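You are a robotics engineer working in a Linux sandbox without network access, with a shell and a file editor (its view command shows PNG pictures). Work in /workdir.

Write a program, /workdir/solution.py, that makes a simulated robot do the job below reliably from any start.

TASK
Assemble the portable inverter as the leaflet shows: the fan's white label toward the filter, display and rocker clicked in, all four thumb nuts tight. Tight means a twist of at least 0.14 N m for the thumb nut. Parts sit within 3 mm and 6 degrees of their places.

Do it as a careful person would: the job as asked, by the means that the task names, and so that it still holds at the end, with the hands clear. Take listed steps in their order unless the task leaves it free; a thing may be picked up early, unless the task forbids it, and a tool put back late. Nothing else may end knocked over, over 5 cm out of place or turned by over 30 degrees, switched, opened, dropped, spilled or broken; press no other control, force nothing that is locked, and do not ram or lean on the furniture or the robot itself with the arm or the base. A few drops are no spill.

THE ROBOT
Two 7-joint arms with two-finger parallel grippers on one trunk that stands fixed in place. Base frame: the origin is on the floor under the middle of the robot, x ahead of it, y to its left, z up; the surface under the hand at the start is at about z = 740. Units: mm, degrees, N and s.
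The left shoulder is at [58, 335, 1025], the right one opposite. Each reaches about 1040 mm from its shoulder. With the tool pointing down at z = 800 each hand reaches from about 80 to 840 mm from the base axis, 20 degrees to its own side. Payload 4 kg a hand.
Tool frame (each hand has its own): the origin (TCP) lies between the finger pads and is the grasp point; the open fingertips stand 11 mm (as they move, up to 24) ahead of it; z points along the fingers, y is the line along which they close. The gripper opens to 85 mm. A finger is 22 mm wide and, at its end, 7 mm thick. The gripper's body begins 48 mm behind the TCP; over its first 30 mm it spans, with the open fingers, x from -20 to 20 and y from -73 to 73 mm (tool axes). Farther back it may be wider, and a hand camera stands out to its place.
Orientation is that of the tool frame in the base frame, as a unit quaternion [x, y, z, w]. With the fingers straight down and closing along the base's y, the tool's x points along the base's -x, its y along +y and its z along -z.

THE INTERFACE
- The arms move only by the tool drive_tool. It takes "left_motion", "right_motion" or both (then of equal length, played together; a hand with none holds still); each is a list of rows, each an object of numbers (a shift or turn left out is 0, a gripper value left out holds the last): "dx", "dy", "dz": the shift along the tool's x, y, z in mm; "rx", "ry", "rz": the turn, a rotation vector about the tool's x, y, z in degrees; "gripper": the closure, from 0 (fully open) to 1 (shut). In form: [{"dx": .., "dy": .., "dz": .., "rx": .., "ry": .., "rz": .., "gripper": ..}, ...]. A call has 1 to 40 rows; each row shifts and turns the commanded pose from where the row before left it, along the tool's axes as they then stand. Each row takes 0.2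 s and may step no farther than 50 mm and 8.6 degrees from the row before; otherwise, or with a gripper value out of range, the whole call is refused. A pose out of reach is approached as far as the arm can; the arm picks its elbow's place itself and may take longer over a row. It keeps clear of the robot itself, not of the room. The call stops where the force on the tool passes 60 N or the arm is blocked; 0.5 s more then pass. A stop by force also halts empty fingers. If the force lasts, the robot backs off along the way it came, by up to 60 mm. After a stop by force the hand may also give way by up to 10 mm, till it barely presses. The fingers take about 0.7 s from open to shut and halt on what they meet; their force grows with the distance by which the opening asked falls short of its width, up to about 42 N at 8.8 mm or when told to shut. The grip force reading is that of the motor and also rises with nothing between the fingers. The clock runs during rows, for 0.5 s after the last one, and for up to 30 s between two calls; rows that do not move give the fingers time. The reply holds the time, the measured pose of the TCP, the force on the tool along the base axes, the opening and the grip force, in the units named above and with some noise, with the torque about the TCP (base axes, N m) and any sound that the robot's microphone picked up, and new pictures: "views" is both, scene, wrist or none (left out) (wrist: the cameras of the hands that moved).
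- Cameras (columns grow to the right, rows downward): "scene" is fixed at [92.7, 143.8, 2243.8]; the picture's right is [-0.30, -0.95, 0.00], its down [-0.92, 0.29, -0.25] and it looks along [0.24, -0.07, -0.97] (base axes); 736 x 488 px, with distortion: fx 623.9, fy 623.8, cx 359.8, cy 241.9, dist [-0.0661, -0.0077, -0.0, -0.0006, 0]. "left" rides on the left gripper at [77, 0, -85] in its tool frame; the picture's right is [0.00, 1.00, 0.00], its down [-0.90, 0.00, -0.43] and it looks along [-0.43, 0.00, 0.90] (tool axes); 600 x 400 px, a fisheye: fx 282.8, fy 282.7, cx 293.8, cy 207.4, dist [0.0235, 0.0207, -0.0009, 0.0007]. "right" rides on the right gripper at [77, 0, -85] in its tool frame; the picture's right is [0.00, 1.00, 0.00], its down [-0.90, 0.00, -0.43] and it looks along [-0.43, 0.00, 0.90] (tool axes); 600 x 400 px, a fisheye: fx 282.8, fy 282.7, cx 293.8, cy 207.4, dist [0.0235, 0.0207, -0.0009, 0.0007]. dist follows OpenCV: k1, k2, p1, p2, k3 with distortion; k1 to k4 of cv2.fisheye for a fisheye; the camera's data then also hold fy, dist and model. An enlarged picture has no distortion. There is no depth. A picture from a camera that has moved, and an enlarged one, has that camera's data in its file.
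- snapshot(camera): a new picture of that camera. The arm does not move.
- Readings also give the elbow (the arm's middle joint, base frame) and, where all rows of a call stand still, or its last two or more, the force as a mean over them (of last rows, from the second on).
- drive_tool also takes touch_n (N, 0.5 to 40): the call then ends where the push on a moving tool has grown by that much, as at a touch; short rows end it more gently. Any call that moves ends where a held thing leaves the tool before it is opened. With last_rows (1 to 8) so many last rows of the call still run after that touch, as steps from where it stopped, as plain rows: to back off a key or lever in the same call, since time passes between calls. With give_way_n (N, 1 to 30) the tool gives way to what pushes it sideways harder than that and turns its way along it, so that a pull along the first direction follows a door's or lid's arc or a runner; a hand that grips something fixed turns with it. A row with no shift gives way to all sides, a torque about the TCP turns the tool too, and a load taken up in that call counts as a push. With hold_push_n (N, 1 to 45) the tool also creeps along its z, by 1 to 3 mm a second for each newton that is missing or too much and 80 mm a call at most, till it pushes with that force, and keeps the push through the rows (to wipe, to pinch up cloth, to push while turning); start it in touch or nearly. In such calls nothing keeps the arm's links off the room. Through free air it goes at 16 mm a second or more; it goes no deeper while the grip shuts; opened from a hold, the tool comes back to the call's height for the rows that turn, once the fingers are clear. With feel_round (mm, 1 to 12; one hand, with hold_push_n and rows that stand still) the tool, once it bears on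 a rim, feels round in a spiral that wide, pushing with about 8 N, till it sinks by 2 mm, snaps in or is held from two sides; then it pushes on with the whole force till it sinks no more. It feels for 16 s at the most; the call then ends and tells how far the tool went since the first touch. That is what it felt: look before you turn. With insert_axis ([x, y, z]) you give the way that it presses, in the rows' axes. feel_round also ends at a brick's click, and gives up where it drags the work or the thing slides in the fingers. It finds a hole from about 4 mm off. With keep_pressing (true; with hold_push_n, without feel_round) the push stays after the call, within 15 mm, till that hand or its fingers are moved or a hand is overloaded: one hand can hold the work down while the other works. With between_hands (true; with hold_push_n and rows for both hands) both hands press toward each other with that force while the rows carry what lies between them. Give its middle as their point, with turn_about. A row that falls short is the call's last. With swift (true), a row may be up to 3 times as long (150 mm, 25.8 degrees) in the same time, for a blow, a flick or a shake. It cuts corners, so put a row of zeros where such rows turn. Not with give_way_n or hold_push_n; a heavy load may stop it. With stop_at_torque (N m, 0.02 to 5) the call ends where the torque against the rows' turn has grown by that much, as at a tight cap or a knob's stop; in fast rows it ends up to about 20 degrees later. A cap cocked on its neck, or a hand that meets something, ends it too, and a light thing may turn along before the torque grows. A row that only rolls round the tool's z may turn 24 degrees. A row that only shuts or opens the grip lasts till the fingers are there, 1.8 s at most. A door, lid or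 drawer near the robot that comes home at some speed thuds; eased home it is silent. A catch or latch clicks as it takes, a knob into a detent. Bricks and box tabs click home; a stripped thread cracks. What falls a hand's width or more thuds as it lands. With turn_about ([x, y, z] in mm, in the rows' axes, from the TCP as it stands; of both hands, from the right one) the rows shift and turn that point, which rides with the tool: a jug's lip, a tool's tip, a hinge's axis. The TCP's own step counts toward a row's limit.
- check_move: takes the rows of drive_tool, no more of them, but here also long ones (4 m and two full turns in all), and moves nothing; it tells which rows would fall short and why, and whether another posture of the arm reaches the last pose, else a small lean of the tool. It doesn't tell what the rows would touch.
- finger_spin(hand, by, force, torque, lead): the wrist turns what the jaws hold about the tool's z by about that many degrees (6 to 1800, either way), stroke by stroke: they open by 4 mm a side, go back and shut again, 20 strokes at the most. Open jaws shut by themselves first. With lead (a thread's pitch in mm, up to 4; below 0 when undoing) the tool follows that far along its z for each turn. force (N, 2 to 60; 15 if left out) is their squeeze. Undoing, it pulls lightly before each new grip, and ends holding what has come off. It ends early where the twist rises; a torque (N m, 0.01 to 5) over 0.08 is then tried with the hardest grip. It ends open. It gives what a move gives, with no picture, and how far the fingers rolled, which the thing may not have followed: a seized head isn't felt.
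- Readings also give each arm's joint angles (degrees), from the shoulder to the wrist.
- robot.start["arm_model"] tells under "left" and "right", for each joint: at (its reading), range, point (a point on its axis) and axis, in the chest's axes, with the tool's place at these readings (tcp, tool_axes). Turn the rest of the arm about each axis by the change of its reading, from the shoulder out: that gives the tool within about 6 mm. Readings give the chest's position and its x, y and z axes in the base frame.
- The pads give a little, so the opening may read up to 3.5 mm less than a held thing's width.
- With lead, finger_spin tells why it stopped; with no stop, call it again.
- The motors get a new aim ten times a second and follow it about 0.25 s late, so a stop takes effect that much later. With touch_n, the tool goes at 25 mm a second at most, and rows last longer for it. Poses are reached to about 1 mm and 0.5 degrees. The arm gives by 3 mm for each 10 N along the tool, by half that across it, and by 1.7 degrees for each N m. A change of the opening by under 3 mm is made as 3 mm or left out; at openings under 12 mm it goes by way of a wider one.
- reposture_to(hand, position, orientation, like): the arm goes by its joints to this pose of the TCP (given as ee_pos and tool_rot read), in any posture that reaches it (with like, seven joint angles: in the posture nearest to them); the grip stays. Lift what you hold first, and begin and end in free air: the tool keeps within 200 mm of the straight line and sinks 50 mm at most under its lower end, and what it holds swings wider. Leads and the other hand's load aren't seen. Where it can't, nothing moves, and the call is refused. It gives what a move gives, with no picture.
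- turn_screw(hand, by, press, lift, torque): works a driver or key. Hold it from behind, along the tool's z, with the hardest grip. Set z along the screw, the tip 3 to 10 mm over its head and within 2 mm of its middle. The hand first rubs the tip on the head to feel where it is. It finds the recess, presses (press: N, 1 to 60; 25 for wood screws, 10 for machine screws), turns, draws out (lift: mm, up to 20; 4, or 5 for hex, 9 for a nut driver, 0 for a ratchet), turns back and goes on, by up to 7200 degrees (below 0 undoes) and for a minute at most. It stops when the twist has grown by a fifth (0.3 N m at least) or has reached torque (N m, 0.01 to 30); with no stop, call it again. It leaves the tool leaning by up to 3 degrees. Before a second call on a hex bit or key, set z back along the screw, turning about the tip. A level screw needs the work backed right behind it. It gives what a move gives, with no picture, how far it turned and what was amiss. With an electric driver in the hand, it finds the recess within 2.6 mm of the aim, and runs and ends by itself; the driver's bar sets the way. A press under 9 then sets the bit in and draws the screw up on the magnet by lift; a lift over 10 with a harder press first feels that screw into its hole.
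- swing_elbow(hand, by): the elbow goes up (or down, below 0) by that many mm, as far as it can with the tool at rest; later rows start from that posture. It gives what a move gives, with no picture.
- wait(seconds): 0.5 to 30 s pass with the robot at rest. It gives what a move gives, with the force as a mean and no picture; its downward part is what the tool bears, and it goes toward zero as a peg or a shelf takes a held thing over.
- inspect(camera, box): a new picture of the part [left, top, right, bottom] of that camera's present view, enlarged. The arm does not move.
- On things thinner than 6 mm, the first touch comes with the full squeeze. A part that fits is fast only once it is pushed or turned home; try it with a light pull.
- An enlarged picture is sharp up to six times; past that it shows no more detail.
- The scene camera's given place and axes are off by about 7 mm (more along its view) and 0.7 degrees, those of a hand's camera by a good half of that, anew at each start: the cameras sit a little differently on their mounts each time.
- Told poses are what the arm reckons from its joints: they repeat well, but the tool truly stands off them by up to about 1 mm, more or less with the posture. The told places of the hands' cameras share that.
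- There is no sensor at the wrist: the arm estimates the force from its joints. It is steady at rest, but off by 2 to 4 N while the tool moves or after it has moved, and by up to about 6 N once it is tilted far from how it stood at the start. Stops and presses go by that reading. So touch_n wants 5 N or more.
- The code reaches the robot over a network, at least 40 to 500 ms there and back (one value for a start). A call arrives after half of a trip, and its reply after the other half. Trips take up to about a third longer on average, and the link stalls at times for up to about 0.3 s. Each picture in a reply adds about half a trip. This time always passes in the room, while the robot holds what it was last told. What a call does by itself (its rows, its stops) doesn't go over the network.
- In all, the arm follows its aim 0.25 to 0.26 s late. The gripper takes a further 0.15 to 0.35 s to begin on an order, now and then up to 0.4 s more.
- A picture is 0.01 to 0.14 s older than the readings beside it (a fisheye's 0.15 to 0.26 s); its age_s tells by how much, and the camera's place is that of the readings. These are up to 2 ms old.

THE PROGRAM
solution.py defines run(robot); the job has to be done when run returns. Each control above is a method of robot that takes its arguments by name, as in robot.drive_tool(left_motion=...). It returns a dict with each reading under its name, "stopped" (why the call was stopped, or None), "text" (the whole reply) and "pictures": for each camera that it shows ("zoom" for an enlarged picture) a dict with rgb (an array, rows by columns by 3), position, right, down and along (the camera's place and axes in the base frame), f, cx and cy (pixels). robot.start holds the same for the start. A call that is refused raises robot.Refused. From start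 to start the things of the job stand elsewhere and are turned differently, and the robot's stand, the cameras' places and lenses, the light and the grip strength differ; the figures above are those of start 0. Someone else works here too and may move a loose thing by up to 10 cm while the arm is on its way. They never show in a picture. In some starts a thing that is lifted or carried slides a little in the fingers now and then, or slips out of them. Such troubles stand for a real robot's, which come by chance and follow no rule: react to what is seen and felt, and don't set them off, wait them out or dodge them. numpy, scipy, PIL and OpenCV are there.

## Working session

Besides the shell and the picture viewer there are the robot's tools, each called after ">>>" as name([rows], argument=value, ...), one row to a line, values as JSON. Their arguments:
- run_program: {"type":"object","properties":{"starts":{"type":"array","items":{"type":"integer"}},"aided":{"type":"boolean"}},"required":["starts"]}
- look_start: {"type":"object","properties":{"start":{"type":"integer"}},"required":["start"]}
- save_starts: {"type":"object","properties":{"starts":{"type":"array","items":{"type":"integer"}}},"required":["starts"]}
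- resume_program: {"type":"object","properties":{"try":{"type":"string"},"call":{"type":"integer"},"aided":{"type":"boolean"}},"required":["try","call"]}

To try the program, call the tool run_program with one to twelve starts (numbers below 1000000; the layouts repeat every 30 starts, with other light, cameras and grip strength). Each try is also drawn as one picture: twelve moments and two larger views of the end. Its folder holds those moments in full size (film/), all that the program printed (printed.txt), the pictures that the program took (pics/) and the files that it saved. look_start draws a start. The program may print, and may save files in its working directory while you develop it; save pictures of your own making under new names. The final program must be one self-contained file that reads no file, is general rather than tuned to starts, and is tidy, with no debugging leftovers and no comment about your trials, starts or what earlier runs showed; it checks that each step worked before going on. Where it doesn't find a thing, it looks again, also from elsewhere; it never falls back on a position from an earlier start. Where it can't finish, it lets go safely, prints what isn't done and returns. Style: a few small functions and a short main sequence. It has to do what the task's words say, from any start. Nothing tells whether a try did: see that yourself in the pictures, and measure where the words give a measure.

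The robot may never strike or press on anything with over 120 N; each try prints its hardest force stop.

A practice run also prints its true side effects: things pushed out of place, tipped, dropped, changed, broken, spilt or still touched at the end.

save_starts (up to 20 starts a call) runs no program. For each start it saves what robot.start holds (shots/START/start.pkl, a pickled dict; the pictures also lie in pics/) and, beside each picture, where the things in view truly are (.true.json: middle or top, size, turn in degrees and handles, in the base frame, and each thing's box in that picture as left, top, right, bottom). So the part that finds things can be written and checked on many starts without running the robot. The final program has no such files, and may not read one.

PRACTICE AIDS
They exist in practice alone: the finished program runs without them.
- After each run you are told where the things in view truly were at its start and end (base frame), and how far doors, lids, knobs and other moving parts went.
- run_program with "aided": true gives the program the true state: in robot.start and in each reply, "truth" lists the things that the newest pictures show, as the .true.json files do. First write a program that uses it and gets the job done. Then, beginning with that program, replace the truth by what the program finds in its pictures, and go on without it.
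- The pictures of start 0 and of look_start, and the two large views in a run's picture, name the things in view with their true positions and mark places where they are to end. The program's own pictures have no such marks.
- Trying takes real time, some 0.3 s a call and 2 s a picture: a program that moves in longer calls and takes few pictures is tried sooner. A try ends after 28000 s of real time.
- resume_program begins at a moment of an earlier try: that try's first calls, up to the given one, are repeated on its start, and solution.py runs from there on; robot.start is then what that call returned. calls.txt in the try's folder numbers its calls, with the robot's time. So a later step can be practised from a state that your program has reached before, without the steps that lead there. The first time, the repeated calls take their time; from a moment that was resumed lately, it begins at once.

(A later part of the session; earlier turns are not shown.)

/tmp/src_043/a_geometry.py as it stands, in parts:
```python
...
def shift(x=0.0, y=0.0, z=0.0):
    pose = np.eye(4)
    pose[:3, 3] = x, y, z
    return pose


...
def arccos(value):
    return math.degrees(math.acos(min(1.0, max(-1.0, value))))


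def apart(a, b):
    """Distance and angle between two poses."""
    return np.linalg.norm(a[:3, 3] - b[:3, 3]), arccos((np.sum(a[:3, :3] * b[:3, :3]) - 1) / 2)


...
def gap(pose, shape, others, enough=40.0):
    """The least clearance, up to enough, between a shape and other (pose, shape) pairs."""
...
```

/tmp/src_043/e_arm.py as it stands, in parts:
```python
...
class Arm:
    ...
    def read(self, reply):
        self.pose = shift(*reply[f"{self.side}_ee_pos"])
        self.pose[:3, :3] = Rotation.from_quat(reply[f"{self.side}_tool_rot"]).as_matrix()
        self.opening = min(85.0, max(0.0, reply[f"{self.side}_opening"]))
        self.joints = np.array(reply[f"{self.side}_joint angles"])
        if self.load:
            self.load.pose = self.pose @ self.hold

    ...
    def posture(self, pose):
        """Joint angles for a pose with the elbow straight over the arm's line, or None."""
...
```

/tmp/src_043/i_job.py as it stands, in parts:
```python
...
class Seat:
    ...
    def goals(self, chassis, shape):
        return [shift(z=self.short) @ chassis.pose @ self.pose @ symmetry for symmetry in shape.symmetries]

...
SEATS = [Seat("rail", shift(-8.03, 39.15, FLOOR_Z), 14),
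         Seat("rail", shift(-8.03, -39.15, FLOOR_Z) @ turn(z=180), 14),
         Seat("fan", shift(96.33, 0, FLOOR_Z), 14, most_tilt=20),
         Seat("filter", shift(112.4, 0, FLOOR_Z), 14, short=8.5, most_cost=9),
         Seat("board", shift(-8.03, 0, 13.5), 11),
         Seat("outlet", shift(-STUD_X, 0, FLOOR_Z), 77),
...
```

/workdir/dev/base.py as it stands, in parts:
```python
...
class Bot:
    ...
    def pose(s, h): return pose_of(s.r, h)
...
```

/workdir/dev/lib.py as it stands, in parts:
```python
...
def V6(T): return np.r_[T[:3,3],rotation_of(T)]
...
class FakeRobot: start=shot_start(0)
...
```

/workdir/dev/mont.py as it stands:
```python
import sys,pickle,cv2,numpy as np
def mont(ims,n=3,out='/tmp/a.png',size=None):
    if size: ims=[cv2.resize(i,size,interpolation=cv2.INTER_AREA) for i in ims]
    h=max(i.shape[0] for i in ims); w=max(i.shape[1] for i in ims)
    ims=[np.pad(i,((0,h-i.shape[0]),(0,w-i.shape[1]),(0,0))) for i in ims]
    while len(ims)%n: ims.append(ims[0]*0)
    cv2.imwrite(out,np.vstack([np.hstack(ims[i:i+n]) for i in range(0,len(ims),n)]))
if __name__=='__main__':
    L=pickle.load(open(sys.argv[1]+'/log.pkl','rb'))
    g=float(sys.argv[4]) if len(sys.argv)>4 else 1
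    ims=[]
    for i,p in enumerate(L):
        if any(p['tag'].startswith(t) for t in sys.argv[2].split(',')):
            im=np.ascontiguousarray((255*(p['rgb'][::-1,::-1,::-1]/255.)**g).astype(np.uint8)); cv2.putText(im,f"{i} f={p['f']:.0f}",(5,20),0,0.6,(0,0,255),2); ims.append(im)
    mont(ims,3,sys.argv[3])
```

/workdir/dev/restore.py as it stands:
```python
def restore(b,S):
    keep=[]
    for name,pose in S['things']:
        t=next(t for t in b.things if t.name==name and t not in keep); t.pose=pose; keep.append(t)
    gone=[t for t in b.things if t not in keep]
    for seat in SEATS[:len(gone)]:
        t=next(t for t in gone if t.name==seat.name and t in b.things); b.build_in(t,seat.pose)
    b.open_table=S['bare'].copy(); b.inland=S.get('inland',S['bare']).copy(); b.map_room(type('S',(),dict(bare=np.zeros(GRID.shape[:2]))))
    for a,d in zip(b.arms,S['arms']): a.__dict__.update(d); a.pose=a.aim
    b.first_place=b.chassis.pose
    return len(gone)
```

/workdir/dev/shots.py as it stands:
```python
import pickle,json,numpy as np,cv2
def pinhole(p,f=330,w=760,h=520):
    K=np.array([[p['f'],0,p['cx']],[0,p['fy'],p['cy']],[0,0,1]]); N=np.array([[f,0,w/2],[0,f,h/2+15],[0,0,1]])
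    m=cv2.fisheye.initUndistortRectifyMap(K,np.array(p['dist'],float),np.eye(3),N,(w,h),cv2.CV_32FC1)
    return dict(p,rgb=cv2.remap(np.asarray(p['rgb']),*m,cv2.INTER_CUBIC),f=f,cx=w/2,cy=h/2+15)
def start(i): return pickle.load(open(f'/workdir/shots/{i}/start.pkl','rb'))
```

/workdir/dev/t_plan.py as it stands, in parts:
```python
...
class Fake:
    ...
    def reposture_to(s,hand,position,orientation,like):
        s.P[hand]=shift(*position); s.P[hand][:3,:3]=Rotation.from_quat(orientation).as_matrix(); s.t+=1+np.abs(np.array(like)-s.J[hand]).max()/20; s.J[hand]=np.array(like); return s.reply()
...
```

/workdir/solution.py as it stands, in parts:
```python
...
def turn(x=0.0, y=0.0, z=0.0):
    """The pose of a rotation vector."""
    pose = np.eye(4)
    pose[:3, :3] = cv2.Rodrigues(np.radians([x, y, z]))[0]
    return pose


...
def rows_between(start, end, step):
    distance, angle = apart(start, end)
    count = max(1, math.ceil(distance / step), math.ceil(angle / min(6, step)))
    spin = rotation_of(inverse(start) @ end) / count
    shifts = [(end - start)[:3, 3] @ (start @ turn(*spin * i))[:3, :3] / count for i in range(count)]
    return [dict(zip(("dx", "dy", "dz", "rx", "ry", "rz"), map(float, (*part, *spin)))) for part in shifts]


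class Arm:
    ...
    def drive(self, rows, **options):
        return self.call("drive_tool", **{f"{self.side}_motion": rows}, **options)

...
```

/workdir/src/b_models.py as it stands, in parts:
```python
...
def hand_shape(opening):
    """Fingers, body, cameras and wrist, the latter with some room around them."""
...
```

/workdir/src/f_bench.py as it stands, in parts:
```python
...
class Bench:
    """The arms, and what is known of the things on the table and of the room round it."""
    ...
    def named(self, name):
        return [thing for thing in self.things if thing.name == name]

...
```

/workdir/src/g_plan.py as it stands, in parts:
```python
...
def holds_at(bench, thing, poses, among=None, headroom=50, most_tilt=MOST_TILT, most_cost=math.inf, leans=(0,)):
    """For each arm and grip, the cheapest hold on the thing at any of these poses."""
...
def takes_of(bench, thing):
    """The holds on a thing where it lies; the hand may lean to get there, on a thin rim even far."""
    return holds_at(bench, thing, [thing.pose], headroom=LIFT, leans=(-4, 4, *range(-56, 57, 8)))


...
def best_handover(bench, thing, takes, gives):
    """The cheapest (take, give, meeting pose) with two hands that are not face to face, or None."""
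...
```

```bash
cd /workdir; for s in 390 416 396; do d=runs/047_start$s; echo $d; grep -E "^DROP|^HUNTED|^Trouble|^TAKE|^GOT|^ERROR|^HEIGHT|^WHERE|^== STEP" $d/log.txt | grep -v "let fall" | cut -c1-140 | head -90; done; grep -h "^MEM" runs/047*/log.txt | sort -t, -k2 -n | tail -2
```

```text
runs/047_start390
== STEP 0 rail call=40 t=64.2 real=75 cpu=16
TAKE rail left w=16.2 tilt=0 cost=0.0 lean=0 grip=[  0.     0.    26.25 180.     0.    -0.  ]
DROP rail 23 [514.65 132.96 777.5 ]
WHERE persist > mount
HUNTED rail (array([515., 133., 755.]), array([0.  , 0.02, 1.  ]))
== STEP 0 rail call=102 t=232.4 real=209 cpu=44
TAKE rail left w=16.2 tilt=1 cost=3.0 lean=0 grip=[  0.     0.    26.25 180.     0.    -0.  ]
GOT free rail
Trouble: the rail slipped from the fingers
WHERE persist > mount > move_to > feel_to > drive > call
HUNTED rail (array([515., 133., 755.]), array([0.  , 0.03, 1.  ]))
== STEP 0 rail call=166 t=362.8 real=324 cpu=72
TAKE rail left w=16.2 tilt=2 cost=3.0 lean=0 grip=[  0.     0.    26.25 180.     0.    -0.  ]
GOT free rail
HEIGHT rail True [ 0.16 -0.    0.01  0.06  0.12 -0.01] hold [ 0.24  0.2  -0.05  0.15 -0.28  0.12]
ERROR rail -1.63 -1.85
== STEP 1 rail call=217 t=424.3 real=382 cpu=76
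TAKE rail left w=16.2 tilt=0 cost=2.0 lean=0 grip=[  0.     0.    26.25 180.     0.    -0.  ]
DROP rail 71 [593.5  128.92 825.69]
WHERE persist > mount
HUNTED rail (array([618., 128., 751.]), array([ 0.  , -0.91, -0.41]))
== STEP 1 rail call=277 t=578.3 real=533 cpu=125
TAKE rail left w=7.78 tilt=24 cost=6.4 lean=0 grip=[-50.   -23.27   3.89   0.   127.28 127.28]
GOT free rail
DROP rail 117 [591.39 125.65 871.36]
WHERE persist > mount
HUNTED rail (array([572., 130., 755.]), array([-0.  ,  0.01,  1.  ]))
== STEP 1 rail call=365 t=781.6 real=726 cpu=175
TAKE rail left w=16.2 tilt=1 cost=2.7 lean=0 grip=[ -0.     0.    26.25   0.   180.     0.  ]
GOT free rail
HEIGHT rail True [ 0.03  0.29  0.05 -0.16 -0.04  0.02] hold [-0.05 -0.5  -0.5  -0.89 -0.14  0.13]
ERROR rail -1.69 -1.81
== STEP 2 fan call=407 t=838.2 real=775 cpu=179
TAKE fan left w=20 tilt=0 cost=0.0 lean=0 grip=[   0.     -0.     68.13 -127.28  127.28    0.  ]
DROP fan 126 [555.53 234.19 902.23]
WHERE persist > mount
HUNTED fan (array([556., 234., 790.]), array([-0., -0.,  1.]))
== STEP 2 fan call=468 t=968.9 real=874 cpu=195
TAKE fan left w=20 tilt=0 cost=0.0 lean=0 grip=[   0.     -0.     68.13 -127.28  127.28    0.  ]
GOT free fan
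HEIGHT fan True [ 0.46  0.52  0.24  0.19 -0.01 -0.06] hold [-0.16 -0.25  0.17 -0.17  0.44  0.03]
ERROR fan -1.94 -1.81
== STEP 3 filter call=510 t=1027.9 real=930 cpu=200
TAKE filter left w=3.8 tilt=0 cost=0.8 lean=0 grip=[  0.     0.    77.18 127.28 127.28  -0.  ]
DROP filter 99 [559.85 251.35 874.71]
WHERE persist > mount
HUNTED filter (array([562., 251., 773.]), array([-0.1 ,  0.01,  0.99]))
== STEP 3 filter call=569 t=1136.6 real=1017 cpu=216
TAKE filter right w=60 tilt=51 cost=14.6 lean=0 grip=[  20.12    0.     55.12   -0.   -135.      0.  ]
GOT free filter
Trouble: it found no way there; nothing moved
WHERE persist > mount > fetch > hand_over > travel > swing_to > swing_to > swing_to > call > call > call > _answer
HUNTED nut (array([ 645., -269.,  747.]), array([ 0.01, -0.01,  1.  ]))
== STEP 3 filter call=634 t=1293.9 real=1212 cpu=244
TAKE filter left w=3.8 tilt=26 cost=3.9 lean=0 grip=[  -0.     -0.     77.18 -127.28  127.28    0.  ]
Trouble: the filter is not where it should be
WHERE persist > mount > fetch > pick_up > take_hold > reach_for > look_at > refit
HUNTED filter None
runs/047_start416
HUNTED louvre (array([ 618., -280.,  746.]), array([-0.98, -0.  ,  0.19]))
== STEP 0 rail call=58 t=144.0 real=147 cpu=31
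TAKE rail left w=16.2 tilt=16 cost=6.9 lean=4 grip=[   5.97    0.     28.27   -0.   -165.     -0.  ]
DROP rail 32 [692.9  148.1  785.94]
WHERE persist > mount
HUNTED rail (array([699., 147., 757.]), array([-0.  , -0.53,  0.85]))
== STEP 0 rail call=120 t=298.9 real=283 cpu=60
Trouble: no hand gets at the rail
WHERE persist > mount > fetch > make_room
HUNTED rail (array([699., 147., 758.]), array([-0.  , -0.53,  0.85]))
== STEP 0 rail call=160 t=403.4 real=387 cpu=90
Trouble: no hand gets at the rail
WHERE persist > mount > fetch > make_room
HUNTED rail (array([699., 147., 758.]), array([-0.  , -0.53,  0.85]))
== STEP 0 rail call=198 t=506.1 real=483 cpu=120
Trouble: no hand gets at the rail
WHERE persist > mount > fetch > make_room
HUNTED rail (array([699., 147., 758.]), array([-0.  , -0.53,  0.85]))
== STEP 0 rail call=238 t=608.1 real=587 cpu=150
Trouble: no hand gets at the rail
WHERE persist > mount > fetch > make_room
HUNTED rail (array([699., 147., 758.]), array([-0.  , -0.53,  0.85]))
== STEP 0 rail call=278 t=713.5 real=678 cpu=179
Trouble: no hand gets at the rail
WHERE persist > mount > fetch > make_room
HUNTED rail (array([699., 147., 758.]), array([-0.  , -0.53,  0.85]))
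== STEP 0 rail call=316 t=813.5 real=768 cpu=209
Trouble: no hand gets at the rail
WHERE persist > mount > fetch > make_room
runs/047_start396
HUNTED louvre (array([ 422., -333.,  744.]), array([-0.95, -0.  ,  0.31]))
== STEP 0 rail call=57 t=124.0 real=127 cpu=26
TAKE rail left w=16.2 tilt=0 cost=0.0 lean=0 grip=[ -0.     0.    26.25   0.   180.     0.  ]
DROP rail 90 [553.84  49.92 844.58]
WHERE persist > mount
HUNTED rail (array([554.,  50., 754.]), array([-0.  ,  0.01,  1.  ]))
== STEP 0 rail call=119 t=263.8 real=238 cpu=52
TAKE rail right w=16.2 tilt=1 cost=3.1 lean=0 grip=[  0.     0.    26.25 180.     0.    -0.  ]
GOT free rail
DROP rail 140 [584.92  60.96 894.55]
WHERE persist > mount
HUNTED rail (array([588.,  64., 749.]), array([-0.  ,  0.01,  1.  ]))
== STEP 0 rail call=185 t=384.8 real=333 cpu=66
Trouble: no hand gets at the rail
WHERE persist > mount > fetch > make_room
HUNTED rail (array([588.,  64., 749.]), array([-0., -0.,  1.]))
== STEP 0 rail call=242 t=526.9 real=467 cpu=106
TAKE rail left w=16.2 tilt=0 cost=0.0 lean=0 grip=[ -0.     0.    26.25   0.   180.     0.  ]
HEIGHT rail True [ 0.48 -0.24  0.51  0.07 -0.08 -0.19] hold [ 0.05  0.36  0.58  0.8   0.05 -0.28]
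ERROR rail -1.64 -1.46
== STEP 1 rail call=289 t=585.0 real=518 cpu=110
TAKE rail left w=16.2 tilt=0 cost=0.0 lean=0 grip=[  0.     0.    26.25 180.     0.    -0.  ]
DROP rail 85 [445.39  55.19 839.16]
WHERE persist > mount
HUNTED rail (array([446.,  55., 755.]), array([-0.  ,  0.02,  1.  ]))
== STEP 1 rail call=351 t=714.2 real=636 cpu=138
TAKE rail left w=16.2 tilt=1 cost=2.8 lean=0 grip=[  0.     0.    26.25 180.     0.    -0.  ]
GOT free rail
DROP rail 101 [445.67  55.32 855.92]
WHERE persist > mount
HUNTED rail (array([446.,  55., 754.]), array([-0.  ,  0.02,  1.  ]))
== STEP 1 rail call=417 t=842.8 real=748 cpu=161
TAKE rail left w=16.2 tilt=1 cost=2.9 lean=0 grip=[  0.     0.    26.25 180.     0.    -0.  ]
GOT free rail
HEIGHT rail True [ 0.06 -0.31  0.37 -0.03 -0.04 -0.11] hold [ 0.08 -0.26 -0.57 -0.22  0.27 -0.22]
ERROR rail -2.03 -1.01
== STEP 2 fan call=463 t=899.2 real=798 cpu=164
TAKE fan right w=20 tilt=0 cost=0.0 lean=0 grip=[  0.     0.    68.13 127.28 127.28  -0.  ]
DROP fan 68 [469.65 -53.92 843.  ]
WHERE persist > mount
HUNTED fan (array([469., -54., 776.]), array([-0., -0.,  1.]))
== STEP 2 fan call=525 t=1024.1 real=897 cpu=182
TAKE fan right w=20 tilt=0 cost=0.0 lean=0 grip=[  0.     0.    68.13 127.28 127.28  -0.  ]
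GOT free fan
HEIGHT fan True [-0.4   0.2   0.14 -0.11 -0.04 -0.08] hold [ 0.61  0.06 -0.31 -0.07 -0.61 -0.05]
ERROR fan -1.69 -1.88
== STEP 3 filter call=566 t=1081.7 real=953 cpu=186
TAKE filter right w=3.8 tilt=0 cost=0.0 lean=0 grip=[  -0.     -0.     77.18 -127.28  127.28    0.  ]
DROP filter 117 [444.59 -50.95 892.48]
WHERE persist > mount
HUNTED filter (array([390., -37., 774.]), array([0.02, 0.99, 0.12]))
== STEP 3 filter call=627 t=1215.7 real=1062 cpu=206
TAKE filter left w=3.8 tilt=7 cost=0.3 lean=0 grip=[  0.    47.18  30.    69.28 -69.28  69.28]
GOT free filter
HEIGHT filter True [ 0.13  7.54 -0.18  0.22 -0.25  0.14] hold [-0.25 -1.06 -1.05 -1.06 -0.    0.  ]
ERROR filter 0.48 7.27
ERROR filter -1.16 -1.79
MEM hunt (524, 711) 293
MEM search_fallen (620, 711) 293
```

```bash
cd /workdir && n=$(grep -n "Trouble: it found no way" runs/047_start390/log.txt | cut -d: -f1); sed -n "$((n-24)),$((n+22))p" runs/047_start390/log.txt | cut -c1-220; grep -c "no way" runs/04*/log.txt runs/04*/printed.txt | grep -v ":0"; sed -n 585,594p runs/047_start390/calls.txt
```

```text
SURVEY 569 wall -477.0 [('chassis', [555, 139, 786]), ('cover', [532, 484, 794]), ('board', [404, 330, 764]), ('stand', [568, -98, 758]), ('filter', [562, 251, 773]), ('outlet', [563, -47, 785]), ('louvre', [420, -391, 7
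MEM identify (242, 419) 216
MEM survey (242, 419) 216
== STEP 3 filter call=569 t=1136.6 real=1017 cpu=216
TAKE filter right w=60 tilt=51 cost=14.6 lean=0 grip=[  20.12    0.     55.12   -0.   -135.      0.  ]
  #570 t=1143.8 repost l   p=[384.4, 435.0, 1077.4] F=[2.3, 0.7, -1.7] op=84.8/0.1 [-41   6   2 102 -28  81 -70]  
  #571 t=1158.0 repost r   p=[559.6, 206.0, 895.4] F=[-2.3, -4.9, 2.0] op=85.3/0.1 [ 29  51  -3  79 -70  41 109]  
  #574 t=1160.8 drive_ r 1  p=[559.7, 206.1, 895.6] F=[-2.2, -4.9, 2.1] op=69.2/0.1   
  #575 t=1162.4 drive_ r 5  p=[559.8, 206.9, 813.4] F=[-3.5, -1.9, 1.3] op=69.2/0.1   
  #578 t=1164.8 drive_ r 1  p=[559.8, 208.3, 811.2] F=[-3.1, -2.3, 0.2] op=69.2/0.0   
  #579 t=1166.8 drive_ r 7 {'touch_n': 8.0} p=[560.7, 228.6, 795.8] F=[-4.0, -3.6, 1.5] op=69.2/0.1   
  #580 t=1168.3 drive_ r 1  p=[559.7, 228.6, 795.8] F=[-5.0, -3.2, 1.1] op=60.1/38.3   
  FIT steadiness chassis v[582] s=0.72 c=0.92 n=[368] d=[ 0.27 -0.65  0.    0.    0.    0.01]
  #583 t=1172.1 drive_ r 7  p=[560.0, 228.6, 821.1] F=[-2.5, -4.7, 0.0] op=60.1/38.4   
  FIT steadiness chassis v[585] s=0.70 c=0.97 n=[399] d=[ 0.22 -1.09  0.    0.    0.   -0.17]
GOT free filter
  #586 t=1174.8 drive_ r 2  p=[561.2, 228.1, 830.8] F=[-2.6, -4.9, -0.5] op=60.1/38.3   
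  #587 t=1176.7 drive_ r 5  p=[560.7, 228.2, 934.2] F=[-2.4, -3.4, 0.5] op=60.1/37.3   
  #588 t=1178.0 drive_ r 3  p=[560.4, 228.4, 1003.8] F=[-3.2, -1.6, -0.3] op=60.1/37.4   
  #589 t=1183.9 repost r   p=[510.1, 96.1, 1015.3] F=[-2.6, -2.9, -1.0] op=60.1/37.6 [ 22  35  -1  84 -56  60  -2]  
  #590 t=1189.5 repost r   p=[434.8, -26.1, 1028.2] F=[-1.8, -2.5, -0.7] op=60.1/37.9 [ 10  25   1  99 -53  72 -92]  
  FIT refit filter v[592] s=0.79 c=1.00 n=[38] d=[-4.98  0.01  0.25 -0.02 13.14 -0.08]
  #593 t=1193.4 repost l   p=[405.9, 263.2, 1033.9] F=[4.2, 2.8, -2.3] op=84.8/0.2 [-30  31   0 107 -49  94 -98]  
  #594 t=1195.2 repost l   p=[416.2, 208.6, 1032.3] F=[3.5, 3.6, -3.2] op=84.8/0.0 [ -26   43   -1  110  -59  100 -113]  
Trouble: it found no way there; nothing moved
WHERE persist > mount > fetch > hand_over > travel > swing_to > swing_to > swing_to > call > call > call > _answer
  #595 t=1198.4 repost l   p=[384.1, 435.9, 1077.4] F=[2.5, 1.5, -1.1] op=84.8/0.1 [-40   6   4 102 -28  81 -70]  
  #596 t=1200.9 repost r   p=[384.7, -157.0, 1077.1] F=[-0.9, -1.7, -0.4] op=60.1/37.5 [   9   -6   -1  113  -26   56 -119]  
  #597 t=1204.2 repost r   p=[462.5, -300.1, 1097.2] F=[-1.5, -1.3, -0.4] op=60.1/37.9 [   8   16    3   78    1   91 -159]  
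  #598 t=1209.5 repost l   p=[467.7, 418.4, 1098.0] F=[0.7, 2.1, 0.0] op=84.8/0.0 [ -12   18   -1   75    2   92 -160]  
  #599 t=1210.9 repost l   p=[495.7, 370.3, 1097.8] F=[1.4, 2.7, -0.8] op=84.8/0.2 [  -3   21    2   71    1   93 -159]  
  #602 t=1215.0 repost l   p=[603.8, 177.3, 1097.9] F=[1.5, 2.7, -0.9] op=84.8/0.0 [  17   43    0   34    2  108 -157]  
  #605 t=1218.3 repost l   p=[462.9, 10.2, 1098.5] F=[1.1, 2.5, 0.0] op=84.8/0.1 [  39   33   -1   52    2  100 -158]  
  #608 t=1222.9 repost l   p=[467.3, 418.5, 1098.2] F=[2.1, 2.7, -0.4] op=84.8/0.0 [ -10   18    1   76    2   92 -159]  
  #609 t=1224.1 repost r   p=[489.1, -252.1, 1097.7] F=[-2.1, -2.3, -0.1] op=60.1/37.4 [  12   21    1   72    2   93 -159]  
  #612 t=1228.2 repost r   p=[603.0, -154.3, 1097.6] F=[-3.3, -2.8, -0.6] op=60.1/37.2 [  19   44    1   31    2  110 -157]  
  #615 t=1231.6 repost r   p=[458.3, 43.5, 1098.2] F=[-0.6, -1.4, -1.0] op=60.1/37.3 [  44   39    0   42    2  105 -158]  
  #618 t=1235.7 repost r   p=[462.0, -300.4, 1097.6] F=[0.0, -2.1, -1.8] op=60.1/37.3 [   7   16    2   78    1   91 -159]  
   check chassis [555. 139. 786.] 0.56
   check cover [532. 484. 794.] 0.66
   check board [404. 330. 764.] 0.66
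   check stand [568. -98. 758.] 0.72
   check outlet [563. -47. 785.] 0.69
   check louvre [ 420. -391.  750.] 0.84
   check display [ 488. -247.  750.] 0.82
   check rocker [ 353. -188.  751.] 0.87
   check nut [ 645. -269.  746.] 0.48
runs/047_start390/log.txt:1
runs/047_start403/log.txt:1
585 1173.5 s inspect
586 1174.8 s drive_tool
587 1176.7 s drive_tool
588 1178.0 s drive_tool
589 1183.9 s reposture_to
590 1189.5 s reposture_to
591 1190.6 s wait
592 1190.8 s inspect
593 1193.4 s reposture_to
594 1195.2 s reposture_to
```

```bash
cd /workdir && sed -n 1,191p src/a_geometry.py
```

```text
"""Assembles the portable inverter. Units: mm, degrees, N; poses are 4x4 matrices."""
import contextlib
import copy
import functools
import itertools
import math
from dataclasses import dataclass, replace

import cv2
import numpy as np
from scipy import ndimage, optimize, spatial
from scipy.spatial.transform import Rotation

TABLE_Z = 740.0
SIDES = (1, -1)


class Trouble(Exception):
    """A step did not work out."""


class Misjudged(Trouble):
    """A close look shows that a thing lies another way than it seemed."""


# ---------------------------------------------------------------- geometry

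def shift(x=0.0, y=0.0, z=0.0):
    pose = np.eye(4)
    pose[:3, 3] = x, y, z
    return pose


def turn(x=0.0, y=0.0, z=0.0):
    """The pose of a rotation vector."""
    pose = np.eye(4)
    pose[:3, :3] = cv2.Rodrigues(np.radians([x, y, z]))[0]
    return pose


def inverse(pose):
    return np.linalg.inv(pose)


def apply(pose, points):
    return np.asarray(points, float) @ pose[:3, :3].T + pose[:3, 3]


def unit(vectors):
    return vectors / (np.linalg.norm(vectors, axis=-1, keepdims=True) + 1e-12)


def span(half, middle=0.0):
    return middle - half, middle + half


def rotation_of(pose):
    return Rotation.from_matrix(pose[:3, :3]).as_rotvec(degrees=True)


def heading(vector):
    return math.degrees(math.atan2(vector[1], vector[0]))


def arccos(value):
    return math.degrees(math.acos(min(1.0, max(-1.0, value))))


def apart(a, b):
    """Distance and angle between two poses."""
    return np.linalg.norm(a[:3, 3] - b[:3, 3]), arccos((np.sum(a[:3, :3] * b[:3, :3]) - 1) / 2)


class Shape:
    """A thing in its own frame: coloured boxes, the lines that a camera sees, and where to grip it."""

    def __init__(self, spacing=3.0, colour=""):
        self.spacing, self.colour = spacing, colour
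        self.boxes, self.colours = np.zeros((0, 2, 3)), []
        self.marks = np.zeros((0, 10))  # point, direction, normal of a flat figure, radius of a rod
        self.pinches = []
        self.symmetries = [np.eye(4)]
        self.rests = [np.eye(4)]  # the ways it can lie on the table
        self.rocks = False  # whether it tends to lie askew
        self.twins = []  # turns after which it looks nearly the same
        self.round = False  # about its z

    def line(self, start, end, radius=0.0, normal=(0, 0, 0)):
        start, end = np.array(start, float), np.array(end, float)
        count = max(1, round(2.2 * np.sqrt(np.linalg.norm(end - start) / self.spacing)))
        marks = [[*(start + (end - start) * (i + 0.8) / (count + 0.6)), *unit(end - start), *normal, radius]
                 for i in range(count)]
        self.marks = np.vstack([self.marks, marks])

    def outline(self, corners):
        for start, end in zip(corners, corners[1:] + corners[:1]):
            self.line(start, end)

    def frame(self, xs, ys, zs):
        """The edges of a box, or of a rectangle or line where ranges are single numbers."""
        corners = list(itertools.product(*map(np.atleast_1d, (xs, ys, zs))))
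        normal = (np.ptp(corners, 0) == 0) * (len(corners) == 4)
        for start, end in itertools.combinations(corners, 2):
            if np.count_nonzero(np.subtract(start, end)) == 1:
                self.line(start, end, normal=normal)

    def ring(self, centre, radius, axis=2):
        u, v = np.delete(np.eye(3), axis, 0)
        angles = np.linspace(0, 2 * np.pi, round(10 * np.sqrt(radius / self.spacing)), endpoint=False)
        marks = [[*(centre + radius * (c * u + s * v)), *(c * v - s * u), *np.eye(3)[axis], 0]
                 for c, s in zip(np.cos(angles), np.sin(angles))]
        self.marks = np.vstack([self.marks, marks])

    def solid(self, xs, ys, zs, colour=None):
        self.boxes = np.vstack([self.boxes, [np.sort([xs, ys, zs]).T]])
        self.colours = self.colours + [self.colour if colour is None else colour]
        self.corners = np.array([corner for box in self.boxes for corner in itertools.product(*box.T)])
        self.middle = (self.corners.min(0) + self.corners.max(0)) / 2
        self.radius = np.linalg.norm(self.corners - self.middle, axis=1).max()

    def box(self, xs, ys, zs, colour=None):
        self.solid(xs, ys, zs, colour)
        self.frame(xs, ys, zs)

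    def rod(self, start, end, radius, colour=None):
        self.line(start, end, radius)
        self.line(start, end, -radius)
        pad = 0.8 * radius * np.equal(start, end)
        self.solid(*zip(np.minimum(start, end) - pad, np.maximum(start, end) + pad), colour)

    def joined(self, other, pose):
        """A copy that also has the other shape's boxes, at a pose square to its axes."""
        whole = copy.copy(self)
        for box, colour in zip(other.boxes, other.colours):
            whole.solid(*apply(pose, box).T, colour)
        return whole

    def distinct(self, poses):
        """Those of the poses that are turned unlike all before them."""
        kept = []
        for pose in poses:
            if all(apart(pose @ same, other)[1] > 20 for other in kept for same in self.symmetries):
                kept.append(pose)
        return kept

    def alike(self, pose):
        """The poses in which it fills much the same room as in this one."""
        size = np.ptp(self.corners, 0)
        ways = [turn(*way.as_rotvec(degrees=True)) for way in Rotation.create_group("O")
                if np.abs(np.abs(way.apply(size)) - size).max() < 0.2 * size.max()]
        return self.distinct([pose, *(pose @ shift(*self.middle) @ way @ shift(*-self.middle) for way in ways)])

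    def lying(self, rest, x=0.0, y=0.0, yaw=0.0):
        """Its pose on the table, with its middle over a point."""
        pose = rest @ shift(*-self.middle)
        return shift(x, y, TABLE_Z - apply(pose, self.corners)[:, 2].min()) @ turn(z=yaw) @ pose


def entries(starts, ends, boxes, margin=0.0):
    """At what share of its length each ray enters each box grown by the margin; inf if never."""
    starts = np.reshape(starts, (-1, 1, 3))
    rays = np.reshape(ends, (-1, 1, 3)) - starts + 1e-9
    low, high = (boxes[:, 0] - margin - starts) / rays, (boxes[:, 1] + margin - starts) / rays
    enter, leave = np.minimum(low, high).max(2), np.maximum(low, high).min(2)
    return np.where((enter < leave) & (leave > 0), enter, np.inf)


def hidden(points, eye, pose, shape, margin):
    """Which points have the shape between them and the eye."""
    off_ray = np.linalg.norm(np.cross(unit(points - eye), apply(pose, shape.middle) - eye), axis=1)
    near, back = off_ray < shape.radius + 1, inverse(pose)
    near[near] = (entries(apply(back, points[near]), apply(back, eye), shape.boxes, margin) < 1).any(1)
    return near


def gap(pose, shape, others, enough=40.0):
    """The least clearance, up to enough, between a shape and other (pose, shape) pairs."""
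    least, back = enough, inverse(pose)
    for other_pose, other in others:
        relative = back @ other_pose
        if math.dist(apply(relative, other.middle), shape.middle) - shape.radius - other.radius > least:
            continue
        turned = relative[:3, :3].T
        axes = np.vstack([np.eye(3), turned, np.cross(np.eye(3)[:, None], turned).reshape(9, 3)])
        axes = unit(axes[np.abs(axes).max(1) > 1e-3]).T
        between = np.abs((shape.boxes.mean(1) @ axes)[:, None] - apply(relative, other.boxes.mean(1)) @ axes)
        widths = (np.ptp(shape.boxes, 1) @ np.abs(axes))[:, None] + np.ptp(other.boxes, 1) @ np.abs(turned @ axes)
        least = min(least, (between - widths / 2).max(2).min())
    return least
```

```bash
cd /workdir && n=$(grep -n "Trouble: it found no way" runs/047_start403/log.txt | cut -d: -f1); sed -n "$((n-22)),$((n+4))p" runs/047_start403/log.txt | cut -c1-220; grep -E "^DROP|^HUNTED|^Trouble|^TAKE|^== STEP" runs/047_start403/log.txt | grep -v "let fall" | cut -c1-120; grep -h "^Trouble" runs/047_start4{02,11}/log.txt | sort | uniq -c;  grep -l "no way" runs/*/log.txt runs/*/printed.txt
```

```text
MEM identify (307, 448) 80
MEM survey (307, 448) 80
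== STEP 0 rail call=163 t=418.2 real=363 cpu=80
TAKE rail right w=16.2 tilt=46 cost=11.3 lean=0 grip=[  45.92    0.    -14.92   68.88   -0.   -166.3 ]
  #164 t=424.4 repost l   p=[454.7, 449.2, 1080.4] F=[0.2, -0.9, 0.4] op=85.2/0.1 [-39  14  -2  91 -28  80 -77]  
  #165 t=436.7 repost r   p=[712.6, 143.5, 902.8] F=[0.8, -1.7, 2.6] op=85.2/0.0 [ 20  74  -4  20 -42  76  69]  
  FIT refit rail v[167] s=0.95 c=0.98 n=[153] d=[ 0.74 -0.02 -0.28  1.7   0.21 -0.06]
  #168 t=440.5 drive_ r 1  p=[712.7, 143.7, 903.4] F=[1.1, -1.4, 2.7] op=25.6/0.0   
  #169 t=442.8 drive_ r 7  p=[711.9, 143.4, 791.2] F=[1.4, -1.2, 0.8] op=25.6/0.1   
  FIT refit rail v[171] s=0.94 c=0.99 n=[88] d=[-0.15  0.27  0.19 -1.09 -0.29 -0.04]
  #172 t=445.7 drive_ r 1  p=[712.1, 145.2, 789.4] F=[2.1, -2.4, 2.3] op=25.6/0.0   
  #173 t=447.8 drive_ r 7 {'touch_n': 8.0} p=[709.9, 163.5, 771.4] F=[3.4, -1.1, 1.8] op=25.6/0.0   
  #174 t=449.4 drive_ r 1  p=[710.3, 163.2, 772.1] F=[3.8, -1.6, 2.0] op=16.1/30.7   
  #175 t=451.2 drive_ r 5  p=[710.6, 162.8, 806.0] F=[2.3, -2.3, 1.5] op=16.1/31.0   
  #176 t=453.7 drive_ r 5  p=[710.9, 162.6, 914.3] F=[4.4, -2.4, 2.1] op=16.1/30.5   
  #177 t=455.3 drive_ r 4  p=[694.2, 139.0, 984.6] F=[2.2, -2.2, 0.8] op=16.1/30.6   
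  #178 t=462.1 repost r   p=[602.1, 52.1, 1043.0] F=[2.8, -2.5, 3.0] op=16.1/31.0 [ 17  44   0  55 -42  78 -23]  
  #179 t=467.6 repost r   p=[446.0, -19.2, 1079.0] F=[1.7, -2.5, 2.2] op=16.1/30.6 [  15   23    1   85  -42   78 -113]  
  #180 t=468.7 drive_ r 1  p=[446.5, -19.5, 1055.1] F=[1.4, -2.6, 3.3] op=16.1/31.1   
  FIT refit rail v[182] s=0.91 c=0.95 n=[67] d=[ 0.56 -0.07  0.93 -0.    0.1   0.16]
  #183 t=472.8 repost l   p=[452.2, 267.7, 1019.1] F=[2.1, 1.0, 2.0] op=85.2/0.0 [-27  35   0  98 -49  93 -59]  
  #184 t=474.7 repost l   p=[448.1, 195.8, 1017.2] F=[0.1, -0.7, 1.4] op=85.2/0.0 [-21  46   0 102 -60 100 -51]  
Trouble: it found no way there; nothing moved
WHERE persist > mount > fetch > hand_over > travel > swing_to > swing_to > swing_to > call > call > call > _answer
  #185 t=477.5 repost l   p=[454.8, 449.5, 1080.8] F=[0.1, -0.9, 0.1] op=85.2/0.1 [-38  14   0  91 -29  80 -76]  
  #186 t=479.4 repost r   p=[457.7, -147.9, 1076.9] F=[2.0, -1.5, 0.6] op=16.1/30.8 [  11    4    1  104  -26   56 -118]  
  #187 t=480.4 drive_ r 1  p=[457.7, -147.7, 1087.3] F=[2.6, -1.1, 0.6] op=16.1/30.7   
== STEP 0 rail call=42 t=91.4 real=95 cpu=19
TAKE rail left w=16.2 tilt=0 cost=0.0 lean=0 grip=[  0.     0.    26.25 180.     0.    -0.  ]
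DROP rail 64 [671.21 154.84 818.69]
HUNTED rail (array([698., 152., 748.]), array([ 0., -1.,  0.]))
== STEP 0 rail call=104 t=254.8 real=212 cpu=36
TAKE rail left w=7.78 tilt=0 cost=6.4 lean=0 grip=[-50.   -23.27   3.89 -90.    -0.     0.  ]
Trouble: the rail slipped from the fingers
HUNTED rail (array([710., 210., 748.]), array([-0.  ,  0.16, -0.99]))
== STEP 0 rail call=163 t=418.2 real=363 cpu=80
TAKE rail right w=16.2 tilt=46 cost=11.3 lean=0 grip=[  45.92    0.    -14.92   68.88   -0.   -166.3 ]
Trouble: it found no way there; nothing moved
== STEP 0 rail call=207 t=513.2 real=445 cpu=88
TAKE rail right w=16.2 tilt=5 cost=2.1 lean=0 grip=[ 45.92   0.   -14.92   0.   -45.     0.  ]
Trouble: the rail is not where it should be
HUNTED rail (array([537.,  88., 748.]), array([0., 1., 0.]))
== STEP 0 rail call=259 t=678.1 real=602 cpu=133
TAKE rail right w=17.75 tilt=0 cost=7.6 lean=0 grip=[ -50.     23.21    8.9    -0.    127.28 -127.28]
DROP rail 42 [670.66 154.3  796.97]
HUNTED rail (array([671., 154., 755.]), array([-0.  ,  0.01,  1.  ]))
== STEP 0 rail call=342 t=884.4 real=774 cpu=163
TAKE rail left w=16.2 tilt=1 cost=2.8 lean=0 grip=[ -0.     0.    26.25   0.   180.     0.  ]
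== STEP 1 rail call=384 t=941.9 real=823 cpu=166
TAKE rail left w=16.2 tilt=0 cost=0.0 lean=0 grip=[  0.     0.    26.25 180.     0.    -0.  ]
DROP rail 124 [584.15 138.94 879.24]
HUNTED rail (array([564., 139., 750.]), array([ 0.  , -0.95, -0.32]))
== STEP 1 rail call=444 t=1083.7 real=949 cpu=204
TAKE rail right w=7.78 tilt=19 cost=5.3 lean=0 grip=[-50.   -23.27   3.89 -90.    -0.     0.  ]
DROP rail 69 [592.83 158.12 823.84]
HUNTED rail (array([593., 158., 755.]), array([0.  , 0.02, 1.  ]))
== STEP 1 rail call=532 t=1292.7 real=1124 cpu=242
TAKE rail left w=16.2 tilt=1 cost=3.0 lean=0 grip=[  0.     0.    26.25 180.     0.    -0.  ]
== STEP 2 fan call=573 t=1350.0 real=1173 cpu=246
TAKE fan left w=20 tilt=0 cost=0.7 lean=0 grip=[  0.     0.    68.13 127.28 127.28  -0.  ]
DROP fan 78 [627.51  51.73 853.34]
HUNTED fan (array([627.,  52., 776.]), array([ 0., -0.,  1.]))
== STEP 2 fan call=637 t=1480.5 real=1269 cpu=261
TAKE fan left w=20 tilt=0 cost=0.0 lean=0 grip=[  0.     0.    68.13 127.28 127.28  -0.  ]
== STEP 3 filter call=678 t=1543.5 real=1322 cpu=265
TAKE filter right w=3.8 tilt=0 cost=0.0 lean=0 grip=[  -0.     -0.     77.18 -127.28  127.28    0.  ]
Trouble: the filter slipped from the fingers
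HUNTED filter (array([ 688., -154.,  785.]), array([-0.01,  0.25,  0.97]))
== STEP 3 filter call=731 t=1667.0 real=1412 cpu=283
TAKE filter right w=3.8 tilt=1 cost=1.5 lean=0 grip=[   0.      6.22   79.2   119.27 -119.27   15.7 ]
DROP filter 101 [626.03  35.37 875.5 ]
HUNTED filter (array([626.,  37., 785.]), array([0.02, 0.01, 1.  ]))
== STEP 3 filter call=792 t=1805.5 real=1510 cpu=294
TAKE filter left w=3.8 tilt=1 cost=3.0 lean=0 grip=[  -0.     -0.     77.18 -127.28  127.28    0.  ]
TAKE filter left w=3.8 tilt=7 cost=0.3 lean=0 grip=[  -0.     -0.     77.18 -127.28  127.28    0.  ]
Trouble: the filter slipped from the fingers
HUNTED filter (array([475.,  52., 770.]), array([ 0., -0.,  1.]))
== STEP 3 filter call=899 t=2013.5 real=1717 cpu=314
TAKE filter left w=3.8 tilt=0 cost=0.0 lean=0 grip=[  -0.     -0.     77.18 -127.28  127.28    0.  ]
      2 Trouble: the fan was let fall
      2 Trouble: the filter was let fall
      3 Trouble: the fingers did not close on the rail
      8 Trouble: the rail was let fall
runs/009_start114/log.txt
runs/026_start212/log.txt
runs/033_start249/log.txt
runs/035_start283/log.txt
runs/047_start390/log.txt
runs/047_start403/log.txt
runs/009_start114/printed.txt
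```

```bash
cd /workdir && export OMP_NUM_THREADS=1 OPENBLAS_NUM_THREADS=1 && cat > /tmp/ho.py <<'E'
exec(open('/workdir/dev/lib.py').read())
for r,n,name,k in (('047_start403',163,'rail',0),('047_start390',569,'filter',3)):
    S=pickle.load(open(f'runs/{r}/fetch_{n}.pkl','rb')); b=Bench(FakeRobot); restore(b,S)
    t=min(b.named(name),key=lambda t:apart(t.pose,b.chassis.pose@SEATS[k].pose)[0]); seat=SEATS[k]
    take,give,m=best_handover(b,t,takes_of(b,t),holds_at(b,t,seat.goals(b.chassis,t.shape),**seat.limits))
    G=m@take.grip.pose
    print(take.arm.side,G[:3,3],take.arm.posture(G))
    for z in (130,90,0):
        W=m@give.grip.pose@shift(z=-z); print(z,V6(W).round(2).tolist(),give.arm.posture(W),gap(W,hand_shape(85),[(G,hand_shape(round(take.grip.width)))],200),arccos(G[:,2]@W[:,2]))
print({k:[(j['range']) for j in v['joints']] if 'joints' in v else v.keys() for k,v in FakeRobot.start['arm_model'].items() if isinstance(v,dict)})
E
python /tmp/ho.py; for r in 033_start249 035_start283 026_start212; do n=$(grep -n "no way" runs/$r/log.txt | head -1| cut -d: -f1); sed -n "$((n-4)),$((n+1))p" runs/$r/log.txt | cut -c1-200; done
```

```text
right [ 446.31  -19.1  1055.21] [  14.56   24.44   -0.     88.08  -42.85   75.51 -109.94]
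130 [449.98, 144.03, 986.06, 57.11, 76.12, -98.07] [-15.1   59.5    0.   104.89 -70.17 105.08 -39.01] 135.34453831541956 134.99999999999997
90 [444.56, 104.94, 992.56, 57.11, 76.12, -98.07] [-10.29  58.1    0.   107.9  -74.52 103.42 -37.81] 95.34453831545954 134.99999999999997
0 [432.36, 16.98, 1007.18, 57.11, 76.12, -98.07] [  1.46  55.41   0.   112.13 -85.74 100.52 -36.74] 27.299999999972652 134.99999999999997
right [ 434.58  -25.91 1028.52] [  9.99  25.06  -0.    99.1  -53.11  71.35 -92.73]
130 [454.6, 175.46, 1009.13, 15.63, -112.24, 109.51] [ -19.15   50.84    0.    103.38  -65.34  101.7  -137.12] 170.28276051641876 134.99999999999997
90 [449.05, 135.85, 1009.33, 15.63, -112.24, 109.51] [ -14.58   49.83    0.    106.81  -69.23   99.01 -135.6 ] 130.28276051645875 134.99999999999997
0 [436.55, 46.72, 1009.77, 15.63, -112.24, 109.51] [  -3.17   48.39    0.    112.03  -79.57   93.98 -133.09] 48.24335810776029 134.99999999999997
{'left': dict_keys(['at', 'range', 'point', 'axis', 'slides', 'tcp', 'tool_axes']), 'right': dict_keys(['at', 'range', 'point', 'axis', 'slides', 'tcp', 'tool_axes'])}
  FIT refit rocker v[811] s=0.48 c=0.99 n=[120] d=[-0.51 -0.05 -1.66 -0.86  1.44 -1.39]
  FIT refit rocker v[811] s=0.60 c=1.00 n=[121] d=[-0.22  0.3  -0.84 -4.87  0.61 -0.51]
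  #812 t=1444.1 repost l   p=[496.3, 228.0, 1041.0] F=[1.1, 3.0, -0.4] op=85.1/0.0 [-20  34  -1  91 -52  91 -38]  
  #813 t=1446.2 repost l   p=[520.2, 183.9, 1024.8] F=[1.1, 2.9, -1.1] op=85.1/0.0 [-18  48  -1  88 -63  99 -14]  
Trouble: it found no way there; nothing moved
WHERE persist > mount > fetch > regrip > hand_over > travel > swing_to > swing_to > swing_to > call > call > call > _answer
  #249 t=598.0 repost r   p=[495.9, 46.0, 1029.0] F=[0.2, 1.8, 0.1] op=18.0/42.6 [   8   42   -2  113 -101   79  110]  
  FIT refit rail v[251] s=0.72 c=0.97 n=[42] d=[ -2.39   0.36  -8.95   0.12 -10.32  -1.16]
  #252 t=605.2 repost l   p=[441.5, 286.5, 1016.3] F=[2.7, 1.3, -0.6] op=85.3/0.0 [-32  35  -1 101 -49  92  22]  
  #253 t=608.6 repost l   p=[441.5, 234.5, 1016.6] F=[3.0, 1.5, -1.8] op=85.3/0.0 [-30  45  -2 106 -60  98  71]  
Trouble: it found no way there; nothing moved
WHERE persist > last > recover > fetch > hand_over > travel > swing_to > swing_to > swing_to > call > call > call > _answer
  FIT refit nut v[158] s=0.61 c=0.68 n=[79] d=[-0.71 -0.24 -1.48  0.74 -2.93  0.02]
  FIT refit nut v[158] s=0.43 c=0.75 n=[74] d=[-0.91  0.5   2.11  0.72  1.45 -0.01]
  #159 t=1359.2 repost l   p=[336.5, 133.5, 1017.0] F=[-0.2, -3.4, -1.8] op=84.8/0.0 [-14  25   0 123 -56  83 -84]  
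  #160 t=1360.8 repost l   p=[358.1, 107.7, 1016.4] F=[-1.3, -3.4, -1.6] op=84.8/0.0 [-15  41   0 129 -70  90 -75]  
Trouble: it found no way there; nothing moved
WHERE persist > mount > fetch > regrip > hand_over > travel > swing_to > swing_to > swing_to > call > call > call > _answer
```

```bash
cd /workdir && python - <<'E'
import pickle,sys
sys.path.insert(0,'dev')
from shots import start
s=start(0); print(s['arm_model']['left']['range'])
E
cat > /tmp/e.py <<'E'

def run(robot):
    b=Bench(robot); a=b.arms[1]; print(a.joints,b.arms[0].joints)
    W=shift(449.98, 144.03, 986.06)@turn(57.11, 76.12, -98.07)
    print(robot.check_move(left_motion=rows_between(a.pose,W,25))['text'])
    for like in (a.posture(W).tolist(),None):
        try:
            r=robot.reposture_to(hand='left',position=W[:3,3].tolist(),orientation=Rotation.from_matrix(W[:3,:3]).as_quat().tolist(),**({'like':like} if like else {})); print(r['text']); a.read(r); break
        except robot.Refused as e: print('REF',e)
    a.aim=a.pose
    for z in (0,40,100):
        r=a.drive(rows_between(a.pose,W@shift(z=z),10)); print(r['text'][-500:], a.joints, apart(a.pose,W@shift(z=z)))
E
cat src/*.py /tmp/e.py > solution.py
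```

```text
[[-175.0, 175.0], [-126.0, 126.0], [-175.0, 175.0], [2.0, 145.0], [-175.0, 175.0], [-117.0, 117.0], [-175.0, 175.0]]
```

>>> resume_program(try="047_start403", call=184)

```text
start 403: the program crashed; ended at 474 s after 0 calls; force stops 0; side effects: iv rail is still touched; picture: runs/048_start403/film.png
truly, at the start (base frame, mm): inverter chassis middle [632.0, 148.0, 786.0], turned -93.0 degrees; board rail middle [502.0, 121.0, 749.0], turned -91.0 degrees; board rail middle [453.0, 109.0, 749.0], turned 96.0 degrees; tested circuit board middle [509.0, 439.0, 764.0], turned -177.0 degrees; case fan middle [535.0, -93.0, 770.0], turned -58.0 degrees; air filter middle [687.0, -155.0, 777.0], turned -66.0 degrees; louvred end plate middle [729.0, -248.0, 755.0], turned -66.0 degrees; outlet end plate middle [666.0, -108.0, 785.0], turned -66.0 degrees; inverter cover middle [723.0, 470.0, 795.0], turned 34.0 degrees; thumb nut middle [653.0, -20.0, 746.0], turned -16.0 degrees; thumb nut middle [497.0, -24.0, 746.0], turned -80.0 degrees; thumb nut middle [737.0, 103.0, 746.0], turned -176.0 degrees; thumb nut middle [452.0, -267.0, 746.0], turned 24.0 degrees; display module middle [463.0, -147.0, 749.0], turned 95.0 degrees; power rocker middle [583.0, -309.0, 751.0], turned 64.0 degrees; plate stand middle [687.0, -155.0, 758.0], turned -66.0 degrees
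truly, at the end (base frame, mm): inverter chassis middle [632.0, 148.0, 786.0], turned -93.0 degrees; board rail middle [430.0, 1.0, 1010.0], turned 11.0 degrees; board rail middle [453.0, 109.0, 749.0], turned 96.0 degrees; tested circuit board middle [509.0, 439.0, 764.0], turned -177.0 degrees; case fan middle [535.0, -93.0, 770.0], turned -58.0 degrees; air filter middle [687.0, -155.0, 777.0], turned -66.0 degrees; louvred end plate middle [729.0, -248.0, 755.0], turned -66.0 degrees; outlet end plate middle [666.0, -108.0, 785.0], turned -66.0 degrees; inverter cover middle [723.0, 470.0, 795.0], turned 34.0 degrees; thumb nut middle [653.0, -20.0, 746.0], turned -16.0 degrees; thumb nut middle [497.0, -24.0, 746.0], turned -80.0 degrees; thumb nut middle [737.0, 103.0, 746.0], turned -176.0 degrees; thumb nut middle [452.0, -267.0, 746.0], turned 24.0 degrees; display module middle [463.0, -147.0, 749.0], turned 95.0 degrees; power rocker middle [583.0, -309.0, 751.0], turned 64.0 degrees; plate stand middle [687.0, -155.0, 758.0], turned -66.0 degrees
Traceback (most recent call last):
  File "solution.py", line 2243, in run
    b=Bench(robot); a=b.arms[1]; print(a.joints,b.arms[0].joints)
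  File "solution.py", line 1147, in __init__
    self.arms = [Arm(robot, "right", -1, self.clicks), Arm(robot, "left", 1, self.clicks)]
                 ~~~^^^^^^^^^^^^^^^^^^^^^^^^^^^^^^^^^
  File "solution.py", line 975, in __init__
    self.lens = robot.start["pictures"][side]
                ~~~~~~~~~~~~~~~~~~~~~~~^^^^^^
KeyError: 'right'
```

```bash
cd /workdir && sed -i 's/^    b=Bench(robot); /    robot.start["pictures"]={h:robot.snapshot(camera=h)["pictures"][h] for h in ("left","right")}\n    b=Bench(robot); /' /tmp/e.py && cat src/*.py /tmp/e.py > solution.py
```

```text
(no output)
```

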